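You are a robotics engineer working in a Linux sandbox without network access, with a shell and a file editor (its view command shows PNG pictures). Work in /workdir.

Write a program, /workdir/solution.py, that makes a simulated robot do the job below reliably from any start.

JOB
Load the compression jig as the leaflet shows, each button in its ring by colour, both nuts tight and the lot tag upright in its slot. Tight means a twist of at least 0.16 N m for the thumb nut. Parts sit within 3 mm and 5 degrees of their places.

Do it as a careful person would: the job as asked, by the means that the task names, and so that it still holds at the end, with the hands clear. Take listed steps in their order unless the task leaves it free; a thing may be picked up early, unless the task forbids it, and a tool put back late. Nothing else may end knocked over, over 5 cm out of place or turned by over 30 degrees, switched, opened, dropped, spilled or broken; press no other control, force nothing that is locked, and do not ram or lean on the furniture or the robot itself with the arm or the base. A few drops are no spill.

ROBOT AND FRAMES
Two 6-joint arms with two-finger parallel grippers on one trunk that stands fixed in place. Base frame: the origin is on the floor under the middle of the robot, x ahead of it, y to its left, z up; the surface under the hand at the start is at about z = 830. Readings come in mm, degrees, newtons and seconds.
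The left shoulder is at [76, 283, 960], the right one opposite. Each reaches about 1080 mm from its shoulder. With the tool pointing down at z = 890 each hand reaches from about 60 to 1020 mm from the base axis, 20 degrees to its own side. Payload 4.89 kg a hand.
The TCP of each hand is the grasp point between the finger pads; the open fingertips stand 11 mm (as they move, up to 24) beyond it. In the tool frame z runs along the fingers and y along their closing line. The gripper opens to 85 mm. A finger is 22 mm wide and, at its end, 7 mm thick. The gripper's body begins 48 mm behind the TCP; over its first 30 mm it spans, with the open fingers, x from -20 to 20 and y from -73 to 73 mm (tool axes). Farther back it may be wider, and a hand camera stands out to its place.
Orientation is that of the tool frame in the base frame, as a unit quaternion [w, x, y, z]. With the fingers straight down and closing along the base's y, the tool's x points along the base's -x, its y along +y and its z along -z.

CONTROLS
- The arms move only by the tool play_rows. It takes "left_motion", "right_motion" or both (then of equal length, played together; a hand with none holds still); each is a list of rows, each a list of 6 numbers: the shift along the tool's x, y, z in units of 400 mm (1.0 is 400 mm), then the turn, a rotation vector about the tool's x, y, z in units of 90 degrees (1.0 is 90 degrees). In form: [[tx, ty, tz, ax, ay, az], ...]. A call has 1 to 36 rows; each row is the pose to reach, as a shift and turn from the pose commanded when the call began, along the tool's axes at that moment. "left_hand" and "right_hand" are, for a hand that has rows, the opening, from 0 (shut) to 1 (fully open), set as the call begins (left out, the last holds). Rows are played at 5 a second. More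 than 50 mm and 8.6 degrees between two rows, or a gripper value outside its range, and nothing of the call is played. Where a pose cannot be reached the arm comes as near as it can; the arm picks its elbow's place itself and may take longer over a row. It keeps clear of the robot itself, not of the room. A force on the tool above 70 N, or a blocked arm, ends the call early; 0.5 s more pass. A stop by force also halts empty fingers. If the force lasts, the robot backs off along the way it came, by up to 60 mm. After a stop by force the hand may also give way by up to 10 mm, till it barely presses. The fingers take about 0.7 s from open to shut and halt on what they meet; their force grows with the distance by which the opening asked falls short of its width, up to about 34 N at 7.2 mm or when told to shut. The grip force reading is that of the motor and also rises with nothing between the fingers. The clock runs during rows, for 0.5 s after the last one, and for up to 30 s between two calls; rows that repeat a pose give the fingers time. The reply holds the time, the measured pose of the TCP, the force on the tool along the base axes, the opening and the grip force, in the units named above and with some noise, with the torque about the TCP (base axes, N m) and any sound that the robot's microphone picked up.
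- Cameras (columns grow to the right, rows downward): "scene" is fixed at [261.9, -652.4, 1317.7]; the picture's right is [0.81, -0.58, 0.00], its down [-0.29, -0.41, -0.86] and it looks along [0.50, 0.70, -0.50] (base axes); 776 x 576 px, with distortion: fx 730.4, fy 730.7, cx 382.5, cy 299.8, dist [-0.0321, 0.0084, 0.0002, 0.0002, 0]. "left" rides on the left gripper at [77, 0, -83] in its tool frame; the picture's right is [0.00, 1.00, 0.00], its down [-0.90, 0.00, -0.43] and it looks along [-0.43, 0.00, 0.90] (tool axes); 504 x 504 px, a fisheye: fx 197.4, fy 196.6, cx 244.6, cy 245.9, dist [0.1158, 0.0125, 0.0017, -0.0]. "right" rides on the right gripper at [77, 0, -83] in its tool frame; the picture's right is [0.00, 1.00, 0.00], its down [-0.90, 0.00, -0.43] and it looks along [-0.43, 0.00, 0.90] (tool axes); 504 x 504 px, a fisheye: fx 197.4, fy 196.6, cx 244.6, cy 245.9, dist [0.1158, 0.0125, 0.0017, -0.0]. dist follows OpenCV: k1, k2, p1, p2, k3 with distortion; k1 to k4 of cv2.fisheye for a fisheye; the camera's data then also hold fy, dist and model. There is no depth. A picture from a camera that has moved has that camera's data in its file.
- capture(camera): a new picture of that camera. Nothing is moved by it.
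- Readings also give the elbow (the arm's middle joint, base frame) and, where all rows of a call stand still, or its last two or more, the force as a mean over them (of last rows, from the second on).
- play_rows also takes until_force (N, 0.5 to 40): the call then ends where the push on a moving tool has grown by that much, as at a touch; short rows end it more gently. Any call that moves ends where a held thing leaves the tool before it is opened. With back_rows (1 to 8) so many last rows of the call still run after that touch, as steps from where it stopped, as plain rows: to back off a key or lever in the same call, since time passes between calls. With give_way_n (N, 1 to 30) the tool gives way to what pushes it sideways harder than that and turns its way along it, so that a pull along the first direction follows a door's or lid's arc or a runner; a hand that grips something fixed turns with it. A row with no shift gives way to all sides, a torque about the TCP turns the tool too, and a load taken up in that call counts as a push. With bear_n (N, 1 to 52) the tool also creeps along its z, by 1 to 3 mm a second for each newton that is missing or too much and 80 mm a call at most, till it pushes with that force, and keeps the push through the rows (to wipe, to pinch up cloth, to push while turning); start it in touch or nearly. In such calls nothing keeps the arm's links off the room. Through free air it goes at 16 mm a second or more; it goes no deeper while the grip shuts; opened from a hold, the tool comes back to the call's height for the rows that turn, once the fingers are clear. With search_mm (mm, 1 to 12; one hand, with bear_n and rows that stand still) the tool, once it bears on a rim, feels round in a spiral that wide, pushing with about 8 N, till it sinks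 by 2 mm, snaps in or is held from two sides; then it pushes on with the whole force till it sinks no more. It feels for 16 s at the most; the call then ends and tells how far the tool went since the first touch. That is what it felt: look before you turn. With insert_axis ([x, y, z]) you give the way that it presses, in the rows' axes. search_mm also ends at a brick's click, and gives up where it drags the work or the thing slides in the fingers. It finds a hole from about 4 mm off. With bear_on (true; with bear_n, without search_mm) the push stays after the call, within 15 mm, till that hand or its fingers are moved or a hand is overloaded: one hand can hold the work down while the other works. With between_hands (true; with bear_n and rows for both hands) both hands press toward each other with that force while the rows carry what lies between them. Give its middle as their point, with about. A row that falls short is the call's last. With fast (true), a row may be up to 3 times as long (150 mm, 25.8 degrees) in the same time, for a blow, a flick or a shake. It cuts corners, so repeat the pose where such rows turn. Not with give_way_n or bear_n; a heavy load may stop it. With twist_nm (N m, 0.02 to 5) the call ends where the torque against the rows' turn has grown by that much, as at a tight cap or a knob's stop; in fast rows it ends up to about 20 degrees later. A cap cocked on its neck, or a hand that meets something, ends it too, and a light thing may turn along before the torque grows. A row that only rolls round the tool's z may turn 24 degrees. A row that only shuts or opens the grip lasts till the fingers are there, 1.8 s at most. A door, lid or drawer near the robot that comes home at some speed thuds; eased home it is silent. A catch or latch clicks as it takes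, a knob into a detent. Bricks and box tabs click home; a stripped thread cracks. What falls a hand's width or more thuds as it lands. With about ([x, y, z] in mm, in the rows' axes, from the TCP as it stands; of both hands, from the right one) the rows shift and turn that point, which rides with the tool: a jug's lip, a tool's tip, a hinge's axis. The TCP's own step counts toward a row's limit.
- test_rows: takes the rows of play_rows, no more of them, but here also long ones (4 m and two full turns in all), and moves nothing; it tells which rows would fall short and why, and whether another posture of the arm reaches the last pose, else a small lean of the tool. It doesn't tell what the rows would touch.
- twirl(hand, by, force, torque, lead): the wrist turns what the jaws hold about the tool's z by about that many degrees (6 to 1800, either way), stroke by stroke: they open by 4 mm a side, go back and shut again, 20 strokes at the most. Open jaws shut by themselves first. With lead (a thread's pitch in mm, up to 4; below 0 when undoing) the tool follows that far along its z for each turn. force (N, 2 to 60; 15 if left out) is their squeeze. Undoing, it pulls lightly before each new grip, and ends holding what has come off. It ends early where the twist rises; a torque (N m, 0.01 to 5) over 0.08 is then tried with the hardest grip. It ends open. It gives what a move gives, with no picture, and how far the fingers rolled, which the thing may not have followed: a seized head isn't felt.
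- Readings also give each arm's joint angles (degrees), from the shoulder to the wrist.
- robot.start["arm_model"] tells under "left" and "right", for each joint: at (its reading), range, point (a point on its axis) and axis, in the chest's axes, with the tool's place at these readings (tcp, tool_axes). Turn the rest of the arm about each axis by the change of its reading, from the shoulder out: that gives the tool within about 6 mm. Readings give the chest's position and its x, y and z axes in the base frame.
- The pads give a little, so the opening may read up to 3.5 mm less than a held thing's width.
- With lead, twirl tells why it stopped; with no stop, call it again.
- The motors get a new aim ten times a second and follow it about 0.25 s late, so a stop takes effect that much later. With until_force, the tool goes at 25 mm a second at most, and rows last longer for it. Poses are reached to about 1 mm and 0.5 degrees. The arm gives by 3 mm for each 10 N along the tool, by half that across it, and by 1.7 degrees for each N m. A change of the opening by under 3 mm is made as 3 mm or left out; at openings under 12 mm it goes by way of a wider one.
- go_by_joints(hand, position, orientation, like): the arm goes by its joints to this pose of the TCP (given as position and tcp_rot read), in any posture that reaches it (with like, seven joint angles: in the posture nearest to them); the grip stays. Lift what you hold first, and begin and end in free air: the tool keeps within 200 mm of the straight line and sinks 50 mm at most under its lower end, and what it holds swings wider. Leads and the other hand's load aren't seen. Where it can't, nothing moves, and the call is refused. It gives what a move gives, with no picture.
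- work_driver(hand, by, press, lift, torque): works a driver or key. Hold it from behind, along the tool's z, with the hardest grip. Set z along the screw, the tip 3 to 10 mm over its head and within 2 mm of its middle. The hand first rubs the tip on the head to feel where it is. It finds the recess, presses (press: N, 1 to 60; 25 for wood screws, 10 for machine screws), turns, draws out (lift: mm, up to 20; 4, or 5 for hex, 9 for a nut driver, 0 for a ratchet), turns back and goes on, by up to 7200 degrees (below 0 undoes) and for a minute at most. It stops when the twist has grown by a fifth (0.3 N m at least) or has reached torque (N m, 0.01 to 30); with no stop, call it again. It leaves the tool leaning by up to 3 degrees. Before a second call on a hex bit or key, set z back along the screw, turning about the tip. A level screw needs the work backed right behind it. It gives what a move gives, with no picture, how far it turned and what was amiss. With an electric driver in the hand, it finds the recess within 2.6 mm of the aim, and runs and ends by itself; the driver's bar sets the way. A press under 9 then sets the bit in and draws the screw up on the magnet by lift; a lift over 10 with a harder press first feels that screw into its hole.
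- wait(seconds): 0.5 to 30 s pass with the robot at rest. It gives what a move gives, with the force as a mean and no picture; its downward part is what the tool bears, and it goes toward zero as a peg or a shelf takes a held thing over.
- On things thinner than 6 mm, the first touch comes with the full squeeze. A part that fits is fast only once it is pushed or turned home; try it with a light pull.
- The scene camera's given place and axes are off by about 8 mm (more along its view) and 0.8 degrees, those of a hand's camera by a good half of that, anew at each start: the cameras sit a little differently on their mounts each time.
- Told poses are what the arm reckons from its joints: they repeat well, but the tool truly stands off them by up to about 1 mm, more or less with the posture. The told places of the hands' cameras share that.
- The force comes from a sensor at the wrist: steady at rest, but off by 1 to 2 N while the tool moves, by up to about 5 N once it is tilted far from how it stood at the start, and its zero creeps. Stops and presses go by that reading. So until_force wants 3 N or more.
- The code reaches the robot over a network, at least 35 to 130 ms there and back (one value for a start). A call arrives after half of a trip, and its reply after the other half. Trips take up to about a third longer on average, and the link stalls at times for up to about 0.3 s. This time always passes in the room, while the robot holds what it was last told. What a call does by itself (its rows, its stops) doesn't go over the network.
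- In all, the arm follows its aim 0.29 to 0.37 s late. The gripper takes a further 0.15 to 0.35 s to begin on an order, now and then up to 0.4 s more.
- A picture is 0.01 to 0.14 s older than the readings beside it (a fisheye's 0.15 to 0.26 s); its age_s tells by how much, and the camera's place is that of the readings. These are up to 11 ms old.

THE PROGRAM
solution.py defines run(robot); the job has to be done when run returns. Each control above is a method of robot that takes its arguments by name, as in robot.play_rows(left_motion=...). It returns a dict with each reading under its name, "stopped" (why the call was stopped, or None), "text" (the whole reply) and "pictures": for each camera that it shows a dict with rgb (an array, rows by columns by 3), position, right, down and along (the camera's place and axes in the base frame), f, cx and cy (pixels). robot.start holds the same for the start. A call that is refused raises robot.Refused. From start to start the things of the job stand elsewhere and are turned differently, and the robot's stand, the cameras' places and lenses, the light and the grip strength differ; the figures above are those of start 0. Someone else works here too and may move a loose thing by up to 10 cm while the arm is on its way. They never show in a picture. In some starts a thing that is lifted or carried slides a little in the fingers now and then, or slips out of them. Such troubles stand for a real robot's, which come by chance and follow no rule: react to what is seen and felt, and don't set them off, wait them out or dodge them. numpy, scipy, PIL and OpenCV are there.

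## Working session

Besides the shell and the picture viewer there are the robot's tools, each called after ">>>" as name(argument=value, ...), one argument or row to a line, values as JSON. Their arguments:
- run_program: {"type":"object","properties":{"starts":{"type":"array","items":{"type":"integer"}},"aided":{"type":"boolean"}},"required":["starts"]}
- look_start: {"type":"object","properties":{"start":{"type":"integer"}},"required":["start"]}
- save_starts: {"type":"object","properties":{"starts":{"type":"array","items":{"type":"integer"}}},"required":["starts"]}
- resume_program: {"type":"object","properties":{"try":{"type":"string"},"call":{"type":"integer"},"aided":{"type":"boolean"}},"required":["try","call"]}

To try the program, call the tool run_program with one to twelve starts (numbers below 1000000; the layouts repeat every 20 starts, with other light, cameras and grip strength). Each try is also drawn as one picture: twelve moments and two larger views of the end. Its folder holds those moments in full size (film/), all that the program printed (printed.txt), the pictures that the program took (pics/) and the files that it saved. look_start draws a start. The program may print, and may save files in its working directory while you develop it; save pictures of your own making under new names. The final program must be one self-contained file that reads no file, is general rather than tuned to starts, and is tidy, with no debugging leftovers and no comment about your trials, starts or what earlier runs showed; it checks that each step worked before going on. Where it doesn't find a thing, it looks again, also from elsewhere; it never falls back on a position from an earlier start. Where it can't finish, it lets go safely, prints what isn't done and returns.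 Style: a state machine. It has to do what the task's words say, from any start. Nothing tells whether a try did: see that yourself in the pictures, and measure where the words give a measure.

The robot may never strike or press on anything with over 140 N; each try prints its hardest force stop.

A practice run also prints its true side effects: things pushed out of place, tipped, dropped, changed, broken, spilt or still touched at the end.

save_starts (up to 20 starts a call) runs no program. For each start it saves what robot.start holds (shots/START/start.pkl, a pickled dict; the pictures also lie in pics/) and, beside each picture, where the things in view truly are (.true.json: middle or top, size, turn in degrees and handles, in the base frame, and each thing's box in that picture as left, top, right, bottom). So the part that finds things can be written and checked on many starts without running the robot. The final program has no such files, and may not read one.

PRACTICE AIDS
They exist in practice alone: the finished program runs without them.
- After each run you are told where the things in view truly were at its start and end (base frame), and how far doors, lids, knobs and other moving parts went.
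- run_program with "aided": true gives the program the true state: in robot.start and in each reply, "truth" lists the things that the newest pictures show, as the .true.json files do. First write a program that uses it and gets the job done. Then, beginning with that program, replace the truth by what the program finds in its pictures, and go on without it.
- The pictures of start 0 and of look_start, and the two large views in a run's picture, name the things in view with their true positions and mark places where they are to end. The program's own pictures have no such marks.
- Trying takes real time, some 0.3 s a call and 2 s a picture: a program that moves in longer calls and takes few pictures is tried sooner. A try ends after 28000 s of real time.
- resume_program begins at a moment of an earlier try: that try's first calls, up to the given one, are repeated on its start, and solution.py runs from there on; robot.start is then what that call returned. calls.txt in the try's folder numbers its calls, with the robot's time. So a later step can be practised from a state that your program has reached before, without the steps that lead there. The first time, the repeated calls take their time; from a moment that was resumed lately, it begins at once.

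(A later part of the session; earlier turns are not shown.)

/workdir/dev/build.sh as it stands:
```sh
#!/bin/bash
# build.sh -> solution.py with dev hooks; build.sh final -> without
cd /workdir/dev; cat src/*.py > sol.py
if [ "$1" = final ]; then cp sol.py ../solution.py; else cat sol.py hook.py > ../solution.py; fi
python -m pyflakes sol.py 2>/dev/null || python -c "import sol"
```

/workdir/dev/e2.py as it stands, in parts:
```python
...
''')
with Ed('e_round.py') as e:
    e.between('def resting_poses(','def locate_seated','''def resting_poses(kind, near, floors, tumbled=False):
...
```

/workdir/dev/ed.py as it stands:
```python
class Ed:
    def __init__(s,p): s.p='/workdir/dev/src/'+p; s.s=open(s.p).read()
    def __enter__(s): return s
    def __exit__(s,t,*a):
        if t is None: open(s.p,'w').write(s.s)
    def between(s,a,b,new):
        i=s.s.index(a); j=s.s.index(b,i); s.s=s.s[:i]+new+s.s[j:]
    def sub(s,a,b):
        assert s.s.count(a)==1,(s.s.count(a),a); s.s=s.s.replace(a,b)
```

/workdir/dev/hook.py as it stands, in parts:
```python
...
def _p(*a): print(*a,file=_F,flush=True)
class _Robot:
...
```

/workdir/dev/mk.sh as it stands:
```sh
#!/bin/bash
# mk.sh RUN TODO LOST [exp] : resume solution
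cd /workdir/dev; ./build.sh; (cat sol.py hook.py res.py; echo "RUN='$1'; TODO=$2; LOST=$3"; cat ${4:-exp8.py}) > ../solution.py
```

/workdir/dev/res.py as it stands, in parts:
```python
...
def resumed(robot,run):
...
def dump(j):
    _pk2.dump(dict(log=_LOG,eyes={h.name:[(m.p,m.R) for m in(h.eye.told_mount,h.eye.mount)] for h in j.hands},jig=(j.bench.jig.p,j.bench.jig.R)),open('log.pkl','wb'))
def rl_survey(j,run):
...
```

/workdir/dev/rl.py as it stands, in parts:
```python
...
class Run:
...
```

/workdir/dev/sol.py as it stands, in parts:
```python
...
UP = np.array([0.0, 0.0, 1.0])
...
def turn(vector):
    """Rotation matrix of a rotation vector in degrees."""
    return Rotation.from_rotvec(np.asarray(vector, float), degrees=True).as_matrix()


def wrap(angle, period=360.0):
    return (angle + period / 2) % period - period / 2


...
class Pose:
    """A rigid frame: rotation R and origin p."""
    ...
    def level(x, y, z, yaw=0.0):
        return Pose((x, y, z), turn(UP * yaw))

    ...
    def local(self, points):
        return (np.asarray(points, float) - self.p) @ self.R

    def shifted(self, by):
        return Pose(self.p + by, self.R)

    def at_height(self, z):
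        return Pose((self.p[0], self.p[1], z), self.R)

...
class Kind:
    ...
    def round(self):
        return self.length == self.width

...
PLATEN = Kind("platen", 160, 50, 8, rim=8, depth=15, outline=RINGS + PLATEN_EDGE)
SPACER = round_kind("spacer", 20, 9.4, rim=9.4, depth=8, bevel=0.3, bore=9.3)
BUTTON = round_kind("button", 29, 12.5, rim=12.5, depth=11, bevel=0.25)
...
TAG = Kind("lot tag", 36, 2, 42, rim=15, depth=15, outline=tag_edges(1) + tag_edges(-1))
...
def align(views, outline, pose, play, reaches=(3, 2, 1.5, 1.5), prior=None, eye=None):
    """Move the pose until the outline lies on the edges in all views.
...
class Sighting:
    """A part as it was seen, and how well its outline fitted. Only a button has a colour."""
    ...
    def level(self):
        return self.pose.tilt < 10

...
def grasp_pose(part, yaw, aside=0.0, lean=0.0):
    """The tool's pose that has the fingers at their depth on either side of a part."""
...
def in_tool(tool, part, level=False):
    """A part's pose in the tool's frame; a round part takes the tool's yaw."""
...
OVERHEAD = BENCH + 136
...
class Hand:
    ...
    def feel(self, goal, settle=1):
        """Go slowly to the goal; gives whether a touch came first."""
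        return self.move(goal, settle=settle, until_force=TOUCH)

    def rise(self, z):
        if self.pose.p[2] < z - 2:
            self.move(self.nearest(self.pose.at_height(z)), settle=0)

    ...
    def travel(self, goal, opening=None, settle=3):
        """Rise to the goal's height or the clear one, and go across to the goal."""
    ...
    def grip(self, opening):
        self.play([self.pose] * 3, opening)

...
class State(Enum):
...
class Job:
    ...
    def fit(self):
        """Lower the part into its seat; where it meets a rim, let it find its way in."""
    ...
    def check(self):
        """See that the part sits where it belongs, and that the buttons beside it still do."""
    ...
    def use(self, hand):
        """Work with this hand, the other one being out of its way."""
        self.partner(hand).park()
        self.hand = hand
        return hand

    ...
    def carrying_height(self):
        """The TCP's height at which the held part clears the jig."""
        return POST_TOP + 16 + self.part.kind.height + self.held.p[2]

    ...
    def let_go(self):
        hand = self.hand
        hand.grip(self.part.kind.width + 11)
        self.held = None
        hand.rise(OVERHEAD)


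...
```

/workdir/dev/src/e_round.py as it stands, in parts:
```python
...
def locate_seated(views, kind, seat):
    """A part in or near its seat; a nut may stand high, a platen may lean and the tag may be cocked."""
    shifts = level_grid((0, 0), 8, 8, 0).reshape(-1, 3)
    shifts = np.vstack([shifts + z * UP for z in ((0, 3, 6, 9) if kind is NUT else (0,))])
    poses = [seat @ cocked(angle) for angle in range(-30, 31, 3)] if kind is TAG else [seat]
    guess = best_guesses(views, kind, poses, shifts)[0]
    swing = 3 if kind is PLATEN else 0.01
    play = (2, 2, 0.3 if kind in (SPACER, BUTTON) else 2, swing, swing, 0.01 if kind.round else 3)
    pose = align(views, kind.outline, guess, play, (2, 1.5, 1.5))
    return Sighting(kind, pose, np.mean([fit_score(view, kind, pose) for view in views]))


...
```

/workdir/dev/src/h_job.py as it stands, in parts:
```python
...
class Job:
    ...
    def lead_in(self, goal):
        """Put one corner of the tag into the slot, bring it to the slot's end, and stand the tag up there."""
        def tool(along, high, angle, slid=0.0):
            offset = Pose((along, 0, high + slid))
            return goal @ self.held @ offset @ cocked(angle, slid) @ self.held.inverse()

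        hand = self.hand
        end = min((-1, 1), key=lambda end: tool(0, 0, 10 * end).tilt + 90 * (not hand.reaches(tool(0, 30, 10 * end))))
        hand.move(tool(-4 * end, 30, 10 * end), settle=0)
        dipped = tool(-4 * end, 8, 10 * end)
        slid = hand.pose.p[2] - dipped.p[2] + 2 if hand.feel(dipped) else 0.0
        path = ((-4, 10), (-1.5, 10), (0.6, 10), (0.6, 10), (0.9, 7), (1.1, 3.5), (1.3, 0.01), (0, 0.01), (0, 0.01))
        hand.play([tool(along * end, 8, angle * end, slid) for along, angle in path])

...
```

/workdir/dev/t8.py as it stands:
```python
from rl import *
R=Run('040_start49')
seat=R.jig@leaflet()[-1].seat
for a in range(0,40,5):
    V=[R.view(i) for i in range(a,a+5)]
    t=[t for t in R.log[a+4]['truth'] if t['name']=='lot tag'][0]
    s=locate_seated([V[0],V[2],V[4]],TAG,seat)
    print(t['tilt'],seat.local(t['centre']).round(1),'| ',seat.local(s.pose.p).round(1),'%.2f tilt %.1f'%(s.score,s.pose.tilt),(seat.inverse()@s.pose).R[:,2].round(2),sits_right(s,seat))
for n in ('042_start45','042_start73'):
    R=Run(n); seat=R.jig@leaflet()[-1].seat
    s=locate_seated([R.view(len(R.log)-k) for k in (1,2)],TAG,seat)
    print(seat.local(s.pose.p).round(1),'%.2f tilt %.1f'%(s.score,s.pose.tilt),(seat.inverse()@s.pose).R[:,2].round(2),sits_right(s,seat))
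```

```bash
cd /workdir/dev; python3 - <<'E'
from ed import Ed
with Ed('e_round.py') as e:
    e.sub("range(-30, 31, 3)] if kind is TAG","range(-30, 31, 5)] if kind is TAG")
    e.sub("""    swing = 3 if kind is PLATEN else 0.01
    play = (2, 2, 0.3 if kind in (SPACER, BUTTON) else 2, swing, swing, 0.01 if kind.round else 3)
    pose = align(views, kind.outline, guess, play, (2, 1.5, 1.5))
""","""    swing = 0.01 if kind.round else 3
    play = (2, 2, 0.3 if kind in (SPACER, BUTTON) else 2, swing, swing, swing)
    pose = align(views, kind.outline, guess, play, (2, 1.5, 1.5))
    if kind is TAG:  # its edges show only the turn in its own plane well
        along, _, up = pose.R[:, 2] @ seat.R
        pose = Pose(pose.p, seat.R @ turn((0, np.degrees(np.arctan2(along, up)), 0)))
""")
E
./build.sh; python3 t8.py; cat > exp13.py <<'E'
def run(robot):
    R=_Robot(robot); j=resumed(R,RUN); _S['job']=j
    rl_survey(j,RUN)
    j.step=j.steps[-1]; j.bench.done=list(j.steps[:-1]); j.bench.deck=j.step.floor
    j.hand=j.hands[1]
    j.survey=lambda: State.CHECK
    j.visits[None,State.SURVEY]=0
    try:
        j.run()
        seat=j.bench.jig@j.step.seat
        # repeat with errors along the slot
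        for err,slide in ((2,0),(-2,0),(1,0),(-1,0),(0,7),(2.5,0),(-2.5,0),(-1.5,7),(1.5,7)):
            h=j.use(j.hands[1]); j.part=Sighting(TAG,seat,1)
            g=grasp_pose(j.part,wrap(seat.yaw,180)).shifted(slide*UP)
            h.travel(g.at_height(OVERHEAD),15); h.feel(g,settle=2); j.held=in_tool(h.pose.shifted(-slide*UP),j.part); j.held.p[1]=0; h.grip(0); h.rise(j.carrying_height())
            j.held=j.held@Pose((err,0,0))
            try: st=j.fit()
            except Setback as s: print('setback',s); j.let_go()
            j.bench.done=list(j.steps[:-1]); st=j.check()
            print(err,slide,st,[(t['centre'],t['tilt']) for t in _S['truth'] if t['name']=='lot tag'])
            if st is not State.NEXT: j.survey=lambda: State.FIND; j.visits.clear(); j.run()
    finally: _p('END cpu %.0f'%_tm.process_time()); dump(j)
E
./mk.sh 042_start45 "[14]" None exp13.py
```

```text
0 [ -0.4   0.6 -21. ] |  [0.4 0.8 1.3] 0.72 tilt 0.0 [ 0. -0.  1.] True
0 [ -0.4   0.6 -21. ] |  [0.2 0.5 1.1] 0.72 tilt 0.4 [-0.01  0.    1.  ] True
0 [  0.6  -0.5 -21. ] |  [ 0.8 -0.2  1. ] 0.71 tilt 0.3 [ 0.01 -0.    1.  ] True
6 [  0.5  -1.5 -21. ] |  [-0.1 -3.5  1.2] 0.67 tilt 1.8 [ 0.03 -0.    1.  ] False
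7 [  0.7   2.5 -21. ] |  [0.9 4.5 0.8] 0.67 tilt 0.0 [-0. -0.  1.] False
7 [  0.5  -1.5 -21. ] |  [ 0.3 -4.1  0.8] 0.68 tilt 0.2 [ 0. -0.  1.] False
7 [  0.7   2.5 -21. ] |  [1.3 4.8 0.6] 0.64 tilt 1.1 [ 0.02 -0.    1.  ] False
0 [  0.6  -0.5 -21. ] |  [ 0.3 -0.4  1.3] 0.71 tilt 0.9 [-0.01  0.    1.  ] True
[-9.9  0.6  2.5] 0.67 tilt 24.0 [-0.41  0.    0.91] False
[-4.7  0.2  4.3] 0.69 tilt 21.8 [-0.37  0.    0.93] False
```

>>> resume_program(
  try="042_start45",
  call=389,
  aided=true,
)

```text
start 45: the program ran to its end; ended at 1633 s after 213 calls; force stops 0; side effects: none; picture: runs/043_start45/film.png
truly, at the start (base frame, mm): compression jig middle [548.0, 27.0, 865.0], turned -171.0 degrees; steel spacer middle [682.0, 219.0, 835.0], turned 119.0 degrees; steel spacer middle [713.0, 124.0, 835.0], turned 133.0 degrees; test button middle [572.0, 289.0, 844.0], turned -69.0 degrees; test button middle [514.0, 259.0, 844.0], turned -146.0 degrees; test button middle [660.0, 434.0, 836.0], turned -87.0 degrees; platen middle [563.0, -194.0, 850.0], turned -83.0 degrees; steel spacer middle [707.0, 65.0, 835.0], turned 41.0 degrees; steel spacer middle [469.0, 347.0, 843.0], turned 51.0 degrees; test button middle [542.0, 208.0, 844.0], turned -69.0 degrees; test button middle [595.0, 228.0, 844.0], turned -69.0 degrees; test button middle [518.0, 375.0, 844.0], turned -145.0 degrees; platen middle [650.0, -182.0, 850.0], turned -83.0 degrees; lot tag middle [674.0, -305.0, 859.0], turned 7.0 degrees; thumb nut middle [376.0, -158.0, 838.0], turned -52.0 degrees; thumb nut middle [673.0, -405.0, 838.0], turned 89.0 degrees
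truly, at the end (base frame, mm): compression jig middle [548.0, 27.0, 865.0], turned -171.0 degrees; steel spacer middle [482.0, 17.0, 853.0], turned 142.0 degrees; test button middle [583.0, 33.0, 854.0], turned -90.0 degrees; test button middle [548.0, 27.0, 854.0], turned -127.0 degrees; test button middle [512.0, 22.0, 854.0], turned -117.0 degrees; platen middle [548.0, 26.0, 885.0], turned 9.0 degrees; steel spacer middle [483.0, 17.0, 873.0], turned -6.0 degrees; test button middle [585.0, 32.0, 875.0], turned -81.0 degrees; test button middle [548.0, 27.0, 875.0], turned -101.0 degrees; test button middle [512.0, 21.0, 875.0], turned -166.0 degrees; platen middle [548.0, 27.0, 864.0], turned 9.0 degrees; lot tag middle [598.0, 82.0, 874.0], turned 10.0 degrees; thumb nut middle [613.0, 37.0, 898.0], turned -119.0 degrees; thumb nut middle [483.0, 17.0, 898.0], turned 2.0 degrees; table sign middle [800.0, 180.0, 885.0], turned 94.0 degrees; parts board middle [512.0, 266.0, 834.0], turned -69.0 degrees
lot tag at -62 mm, 0 mm over the base: it does not sit right
2 0 State.NEXT [([603.0, 83.0, 869.0], 0)]
-2 0 State.NEXT [([601.0, 82.0, 869.0], 0)]
1 0 State.NEXT [([602.0, 82.0, 869.0], 0)]
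-1 0 State.NEXT [([601.0, 82.0, 869.0], 0)]
0 7 State.NEXT [([602.0, 82.0, 869.0], 0)]
lot tag at -62 mm, 0 mm over the base: it does not sit right
2.5 0 State.NEXT [([600.0, 81.0, 874.0], 22)]
lot tag at -62 mm, 0 mm over the base: it does not sit right
-2.5 0 State.NEXT [([598.0, 82.0, 874.0], 21)]
lot tag at -62 mm, 0 mm over the base: it does not sit right
-1.5 7 State.NEXT [([598.0, 82.0, 874.0], 20)]
lot tag at -62 mm, 0 mm over the base: it does not sit right
1.5 7 State.NEXT [([598.0, 82.0, 874.0], 20)]
```

```bash
cd /workdir/dev; grep -v "NEXT\|jig " ../runs/043_start45/trace.txt | cut -c1-130 | sed -n 1,75p
```

```text
   1 wait r [ 428.6 -399.5 1079. ] w 85.0 F [ 0.   0.  -0.5]   
== CHECK [lot tag at -62 mm, 0 mm over the base] view 0 cpu 1
   2 play_ r [603.5  82.  966.6] w 85.0 F [ 0.3 -0.6  0.1]   
   4 play_ r [602.3  81.8 966.4] w 85.0 F [ 0.3 -0.1 -0.9]   
   6 play_ r [603.   82.2 966. ] w 85.0 F [ 0.7  0.3 -0.3]   
    locate_seated -> lot tag  [607.4  82.1 886.4] tilt 23 yaw -170.9 s 0.65
== FIND [lot tag at -62 mm, 0 mm over the base] view 3 cpu 1
   8 play_ r [ 429.8 -400.  1079.3] w 85.0 F [ 0.6  1.  -0.3]   
   9 play_ l [607.3  82.3 965.9] w 85.3 F [ 0.2 -0.5 -0.6]   
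   11 play_ l [607.4  81.9 966.1] w 85.3 F [ 0.2 -0.4 -0.4]   
   13 play_ l [607.4  81.9 966.2] w 85.3 F [ 0.4 -0.2  0. ]   
   15 play_ l [607.6  81.8 966.1] w 85.3 F [ 0.  -0.5 -0.1]   
    locate_seated -> lot tag  [607.7  82.1 886.4] tilt 24 yaw -170.9 s 0.68
== PICK [lot tag at -62 mm, 0 mm over the base] view 7 cpu 1
   17 play_ l [607.5  82.7 966. ] w 15.8 F [ 0.8 -0.8  0.1]   
   18 play_ l [608.2  82.  903.2] w 15.5 F [0.3 0.7 1.2] {'until_force': 4.0}  
   19 play_ l [608.   82.1 902.5] w 2.5 F [ 0.1  0.3 -0.1]   
   20 play_ l [607.8  82.1 969.5] w 2.5 F [-0.2 -0.5 -0.4]   
  held [-2.5  0.  10. ] tilt 23.8
== CARRY [lot tag at -62 mm, 0 mm over the base] view 7 cpu 1
   21 play_ l [596.4  81.5 968.8] w 2.5 F [ 0.7  0.8 -1. ]   
  held [-2.5  0.  10. ] tilt 23.8
== FIT [lot tag at -62 mm, 0 mm over the base] view 8 cpu 1
   23 play_ l [596.3  81.4 968.7] w 2.5 F [ 0.2  0.4 -1.1]   
   24 play_ l [601.2  81.7 932. ] w 2.5 F [ 0.3  0.4 -0.4]   
   25 play_ l [601.4  81.8 909.5] w 2.5 F [ 0.2  0.5 -1. ] {'until_force': 4.0}  
   26 play_ l [597.2  81.7 905.5] w 2.5 F [ 0.7  0.5 -1.3]   
   27 play_ l [596.5  81.  896.7] w 2.5 F [ 0.7  0.6 -0.3] {'until_force': 4.0}  TOUCH
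   28 play_ l [596.5  81.1 896.7] w 13.0 F [ 0.8  0.7 -1.3]   
   29 play_ l [596.4  81.2 966. ] w 13.0 F [ 0.7  0.7 -1.9]   
== CHECK [lot tag at -62 mm, 0 mm over the base] view 8 cpu 1
   30 play_ l [602.6  82.1 965.6] w 85.3 F [0.7 0.3 0.1]   
   32 play_ l [602.5  81.9 966.2] w 85.3 F [ 0.8 -0.7  0.2]   
   34 play_ l [602.8  82.6 965.9] w 85.3 F [ 0.8 -0.5 -0.1]   
    locate_seated -> lot tag  [601.9  81.7 881.9] tilt 0 yaw -170.9 s 0.74
== FINISH [lot tag at -62 mm, 0 mm over the base] view 11 cpu 1
   36 play_ l [ 429.7  400.4 1079.1] w 85.3 F [ 0.7 -0.5  0.2]   
   37 play_ r [601.5  83.  965.4] w 15.5 F [-0.1 -0.2  0.6]   
   38 play_ r [601.7  82.6 899.5] w 15.5 F [ 0.1  0.  -0.3] {'until_force': 4.0}  
   39 play_ r [601.7  82.6 899.5] w 2.5 F [ 0.1  0.  -0.2]   
   40 play_ r [601.8  82.6 967.7] w 2.5 F [ 0.8 -0.4 -0.8]   
== FIT [lot tag at -62 mm, 0 mm over the base] view 11 cpu 1
   41 play_ r [604.   82.8 968.9] w 2.5 F [ 0.6  0.4 -0.2]   
   42 play_ r [598.7  81.3 932.7] w 2.5 F [ 0.6 -1.   0.1]   
   43 play_ r [598.6  81.5 909.9] w 2.5 F [-0.1 -0.9  0.4] {'until_force': 4.0}  
   44 play_ r [602.5  82.8 907. ] w 2.5 F [-2.9 -1.7  0.5]   
   45 play_ r [602.8  82.9 899.2] w 2.5 F [ 0.2 -0.1  0.6] {'until_force': 4.0}  TOUCH
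   46 play_ r [602.7  82.9 899.2] w 13.0 F [0.4 0.2 0.1]   
   47 play_ r [603.   82.9 965.8] w 13.0 F [ 0.2  0.1 -0.8]   
== CHECK [lot tag at -62 mm, 0 mm over the base] view 11 cpu 1
   48 play_ r [602.5  82.7 965.8] w 85.3 F [ 1.  -0.1  0.1]   
   50 play_ r [603.   82.2 966. ] w 85.3 F [ 0.8  0.  -0.7]   
   52 play_ r [601.8  82.3 966.4] w 85.3 F [ 0.4 -0.6  0. ]   
    locate_seated -> lot tag  [602.3  82.3 881.7] tilt 1 yaw -170.9 s 0.70
   54 play_ r [602.9  82.5 965.8] w 15.5 F [ 0.4  0.4 -0.3]   
   55 play_ r [602.8  82.6 898.7] w 15.5 F [-0.1  0.1 -0.5] {'until_force': 4.0}  
   56 play_ r [602.7  82.7 898.7] w 2.5 F [-0.1 -0.2  0.1]   
   57 play_ r [602.8  81.3 968. ] w 2.5 F [ 0.6  0.4 -0.9]   
== FIT [lot tag at -62 mm, 0 mm over the base] view 14 cpu 1
   58 play_ r [600.7  82.6 967.8] w 2.5 F [ 1.3 -0.2 -0.4]   
   59 play_ r [596.2  81.4 930.7] w 2.5 F [ 0.2 -0.2  0.1]   
   60 play_ r [595.6  80.4 908.7] w 2.5 F [0.  0.  0.3] {'until_force': 4.0}  
   61 play_ r [600.8  82.1 905.9] w 2.5 F [ 1.   0.2 -0.4]   
   62 play_ r [601.2  82.4 898.6] w 2.5 F [1.  0.1 0.1] {'until_force': 4.0}  TOUCH
   63 play_ r [600.4  81.7 898.7] w 13.0 F [0.7 0.1 0.7]   
   64 play_ r [600.6  82.1 966.1] w 13.0 F [ 0.1  0.4 -0.4]   
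== CHECK [lot tag at -62 mm, 0 mm over the base] view 14 cpu 1
   65 play_ r [603.3  82.5 966. ] w 85.3 F [ 0.7 -0.1  0. ]   
   67 play_ r [602.5  82.4 965.9] w 85.3 F [ 0.3  0.1 -0.1]   
   69 play_ r [602.5  82.6 966. ] w 85.3 F [-0.2  0.   0.1]   
    locate_seated -> lot tag  [601.5  82.2 881.7] tilt 0 yaw -170.9 s 0.66
   71 play_ r [602.4  82.3 966.1] w 15.1 F [0.3 0.4 0. ]   
   72 play_ r [602.5  81.9 898.9] w 14.8 F [ 0.7  0.5 -0.1] {'until_force': 4.0}  
   73 play_ r [602.5  81.9 898.9] w 2.5 F [ 0.9  0.5 -0.2]   
   74 play_ r [602.   81.6 967.7] w 2.5 F [ 1.2 -0.2 -0.6]   
```

```bash
cd /workdir/dev; python3 - <<'E'
from ed import Ed
with Ed('h_job.py') as e:
    e.sub("((-4, 10), (-1.5, 10), (0.6, 10), (0.6, 10), (0.9, 7), (1.1, 3.5), (1.3, 0.01), (0, 0.01), (0, 0.01))","((-4, 10), (-1, 10), (1.6, 10), (1.6, 10), (1.8, 7), (2, 4), (2.3, 1), (2.3, 1), (0, 0), (0, 0))")
E
sed -i 's/for err,slide in .*/for err,slide in ((3,0),(-3,0),(2,0),(-2,0),(0,0),(0,7),(-1.5,7),(1.5,7),(0,3),(2,4),(-2,4)):/; s/if st is not State.NEXT:/if j.step not in j.bench.done:/' exp13.py; ./mk.sh 042_start45 "[14]" None exp13.py
```

```text
(no output)
```

>>> resume_program(
  try="042_start45",
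  call=389,
  aided=true,
)

```text
start 45: the program ran to its end; ended at 1742 s after 262 calls; force stops 0; side effects: none; picture: runs/044_start45/film.png
truly, at the start (base frame, mm): compression jig middle [548.0, 27.0, 865.0], turned -171.0 degrees; steel spacer middle [682.0, 219.0, 835.0], turned 119.0 degrees; steel spacer middle [713.0, 124.0, 835.0], turned 133.0 degrees; test button middle [572.0, 289.0, 844.0], turned -69.0 degrees; test button middle [514.0, 259.0, 844.0], turned -146.0 degrees; test button middle [660.0, 434.0, 836.0], turned -87.0 degrees; platen middle [563.0, -194.0, 850.0], turned -83.0 degrees; steel spacer middle [707.0, 65.0, 835.0], turned 41.0 degrees; steel spacer middle [469.0, 347.0, 843.0], turned 51.0 degrees; test button middle [542.0, 208.0, 844.0], turned -69.0 degrees; test button middle [595.0, 228.0, 844.0], turned -69.0 degrees; test button middle [518.0, 375.0, 844.0], turned -145.0 degrees; platen middle [650.0, -182.0, 850.0], turned -83.0 degrees; lot tag middle [674.0, -305.0, 859.0], turned 7.0 degrees; thumb nut middle [376.0, -158.0, 838.0], turned -52.0 degrees; thumb nut middle [673.0, -405.0, 838.0], turned 89.0 degrees
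truly, at the end (base frame, mm): compression jig middle [548.0, 27.0, 865.0], turned -171.0 degrees; steel spacer middle [482.0, 17.0, 853.0], turned 142.0 degrees; test button middle [583.0, 33.0, 854.0], turned -90.0 degrees; test button middle [548.0, 27.0, 854.0], turned -127.0 degrees; test button middle [512.0, 22.0, 854.0], turned -117.0 degrees; platen middle [548.0, 27.0, 885.0], turned 9.0 degrees; steel spacer middle [483.0, 17.0, 873.0], turned -6.0 degrees; test button middle [585.0, 32.0, 875.0], turned -81.0 degrees; test button middle [548.0, 28.0, 875.0], turned -101.0 degrees; test button middle [512.0, 21.0, 875.0], turned -166.0 degrees; platen middle [548.0, 27.0, 864.0], turned 9.0 degrees; lot tag middle [601.0, 82.0, 869.0], turned 9.0 degrees; thumb nut middle [613.0, 37.0, 898.0], turned -119.0 degrees; thumb nut middle [483.0, 17.0, 898.0], turned 2.0 degrees; table sign middle [800.0, 180.0, 885.0], turned 94.0 degrees; parts board middle [512.0, 266.0, 834.0], turned -69.0 degrees
lot tag at -62 mm, 0 mm over the base: it does not sit right
3 0 State.NEXT [([602.0, 82.0, 869.0], 0)]
-3 0 State.NEXT [([601.0, 82.0, 869.0], 0)]
2 0 State.NEXT [([603.0, 82.0, 869.0], 0)]
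-2 0 State.NEXT [([601.0, 82.0, 869.0], 0)]
0 0 State.NEXT [([601.0, 82.0, 869.0], 0)]
0 7 State.NEXT [([601.0, 82.0, 869.0], 0)]
-1.5 7 State.NEXT [([601.0, 82.0, 869.0], 0)]
1.5 7 State.NEXT [([603.0, 83.0, 869.0], 0)]
0 3 State.NEXT [([603.0, 83.0, 869.0], 0)]
2 4 State.NEXT [([602.0, 83.0, 869.0], 0)]
-2 4 State.NEXT [([601.0, 82.0, 869.0], 0)]
```

```bash
cd /workdir/dev; ./build.sh; cat > t11.py <<'E'
from rl import *
for d in sorted(sum([glob.glob('/workdir/runs/%s*'%p) for p in sys.argv[1:]],[])):
    r=Run(d); out={}
    for e in r.log:
        T=e['truth'] or []; J=[t for t in T if t['name']=='compression jig']
        if not J: continue
        jig=Pose.level(*J[0]['centre'][:2],848,J[0]['yaw'])
        for t in T:
            if t['name']!='test button': continue
            x,y,z=jig.local(t['centre'])
            if abs(y)<8 and abs(x)<45 and 0<z<30:
                k=(int(z>15),round(x/36)); err=np.hypot(x-36*k[1],y)
                out.setdefault(k,[]).append(err)
    print(d[-11:],' '.join('%.1f>%.1f'%(v[0],v[-1]) for k,v in sorted(out.items())))
E
python3 t11.py 020 021 039 042; grep -h "locate_seated -> button" ../runs/042_start73/trace.txt | tail -6; awk '/== PICK \[yellow/{f=1} f{print} /== NEXT \[yellow/{exit}' ../runs/042_start73/trace.txt | cut -c1-150
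```

```text
020_start47 0.0>0.0 0.0>0.0 1.0>1.0 0.0>0.0 1.0>1.0 0.0>0.0
020_start52 0.3>0.3 0.0>0.0 0.7>0.7 1.1>0.3 0.0>0.0 0.3>0.3
020_start55 1.4>1.4 0.0>0.0 0.0>0.0 0.0>0.0 2.2>1.4 0.0>0.0
020_start66 1.4>1.0 1.0>0.0 0.0>0.0 1.0>1.0 1.0>1.0 0.0>0.0
021_start40 0.8>0.8 1.4>1.4 0.7>0.7 0.8>0.8 1.0>2.0 0.6>0.8
021_start41 0.5>0.5 0.0>0.0
021_start42 1.7>1.7 1.4>1.4 0.7>1.6 0.7>0.7 1.0>0.0 0.6>0.6
021_start43 1.1>0.1 0.0>0.0 0.9>0.9 0.1>0.1 1.0>1.0 0.9>0.9
021_start44 1.8>1.8 1.4>1.4 1.3>1.3 0.5>0.5 1.0>1.0 0.6>0.6
021_start48 0.6>0.6 1.4>1.4 0.6>0.4 0.6>0.6 1.0>1.0 1.0>1.0
039_start49 0.3>0.3 0.0>0.0 0.3>0.3 0.3>0.3 1.0>1.0 0.3>0.3
039_start50 0.0>0.0 0.0>0.0 1.4>1.4 1.0>1.0 1.4>1.4 1.4>1.4
039_start51 0.6>1.2 1.4>1.4 0.6>1.2 1.2>1.2 0.0>1.0 0.6>0.6
039_start54 1.0>1.0 0.0>0.0 1.0>1.0 1.0>1.0 1.0>1.0 1.0>0.0
039_start56 0.0>0.0 1.0>0.0 1.0>1.0
039_start57 0.4>0.4 1.0>1.0 1.2>1.2 0.4>0.4 1.4>1.0 1.0>1.0
042_start45 0.7>0.7 0.0>0.0 0.8>0.8 1.6>1.6 1.0>1.0 0.7>0.7
042_start56 0.0>0.0 1.0>1.0 0.0>0.0 1.0>1.0 1.0>1.0 0.0>0.0
042_start58 0.7>0.7 0.0>0.0 0.4>0.4 0.7>0.4 0.0>0.0 1.4>0.4
042_start59 0.3>0.3 0.0>0.0 1.1>0.3 1.1>1.1 1.0>1.0 1.2>1.2
042_start60 1.7>1.7 0.0>0.0 0.8>0.8 0.6>0.6 1.0>1.0 0.7>0.7
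042_start73 0.8>0.8 0.0>0.0 0.7>0.6 0.6>0.6 2.0>2.0 0.8>0.8
    locate_seated -> button  [696.3 -72.  874.1] tilt 0 yaw -163.5 s 0.63
    locate_seated -> button  [696.6 -71.1 874.4] tilt 0 yaw -163.5 s 0.64
    locate_seated -> button  [662.2 -83.1 874.8] tilt 0 yaw -163.5 s 0.72
    locate_seated -> button  [696.5 -71.1 874.2] tilt 0 yaw -163.5 s 0.65
    locate_seated -> button  [662.4 -83.3 874.5] tilt 0 yaw -163.5 s 0.66
    locate_seated -> button  [627.7 -92.  874.5] tilt 0 yaw -163.5 s 0.60
== PICK [yellow button at +0 mm, 20 mm over the base] view 78 cpu 78
   264 play_ l [686.8  36.8 966.5] w 43.6 F [ 0.   0.1 -0.2]   
   265 play_ l [686.8  36.8 854.9] w 43.6 F [0.3 0.2 0.2] {'until_force': 4.0}  
   266 play_ l [686.8  36.8 855.1] w 28.1 F [0.2 0.2 0.9]   
   267 play_ l [686.8  36.7 941.3] w 28.1 F [ 0.1  0.3 -1. ]   
  held [ 0.3  0.  12.5] tilt 0.2
== CARRY [yellow button at +0 mm, 20 mm over the base] view 78 cpu 78
   268 play_ l [663.2 -82.1 942.5] w 28.1 F [-0.1  0.5 -0.1]   
    locate_held -> button  [663.  -82.  922.6] tilt 0 yaw 16.5 s 0.40
    jig True 0.91 [662.4 -82.4] -163.48 truth [([663.0, -83.0, 924.0], 0)]
  held [ 0.2  0.2 13.7] tilt 0.3
== FIT [yellow button at +0 mm, 20 mm over the base] view 79 cpu 78
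   270 play_ l [662.7 -83.1 943.7] w 28.1 F [ 0.   0.6 -0.2]   
   271 play_ l [662.8 -82.7 893.6] w 28.1 F [-0.1  0.1  1.7] {'until_force': 4.0}  TOUCH
   272 play_ l [662.8 -82.7 893.7] w 39.6 F [0.2 0.1 0.6]   
   273 play_ l [662.8 -82.7 965.6] w 39.6 F [ 0.1  0.3 -0.5]   
== CHECK [yellow button at +0 mm, 20 mm over the base] view 79 cpu 78
   274 play_ l [662.1 -82.3 965.9] w 85.1 F [ 0.2  0.7 -0.4]   
   276 play_ l [662.5 -82.6 966.4] w 85.1 F [-0.3  0.5 -0.2]   
    jig True 0.95 [662.4 -81.6] -163.49 truth []
    locate_seated -> button  [696.6 -71.1 874.4] tilt 0 yaw -163.5 s 0.64
    locate_seated -> button  [662.2 -83.1 874.8] tilt 0 yaw -163.5 s 0.72
== NEXT [yellow button at +0 mm, 20 mm over the base] view 81 cpu 78
```

```bash
cd /workdir; ls; wc -l dev/src/*.py; cat dev/build.sh
```

```text
dev
pics
runs
shots
solution.py
start0
  119 dev/src/a_geometry.py
  148 dev/src/b_models.py
  234 dev/src/c_vision.py
  109 dev/src/d_find.py
  236 dev/src/e_round.py
  168 dev/src/f_bench.py
  173 dev/src/g_hand.py
  484 dev/src/h_job.py
 1671 total
#!/bin/bash
# build.sh -> solution.py with dev hooks; build.sh final -> without
cd /workdir/dev; cat src/*.py > sol.py
if [ "$1" = final ]; then cp sol.py ../solution.py; else cat sol.py hook.py > ../solution.py; fi
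python -m pyflakes sol.py 2>/dev/null || python -c "import sol"
```

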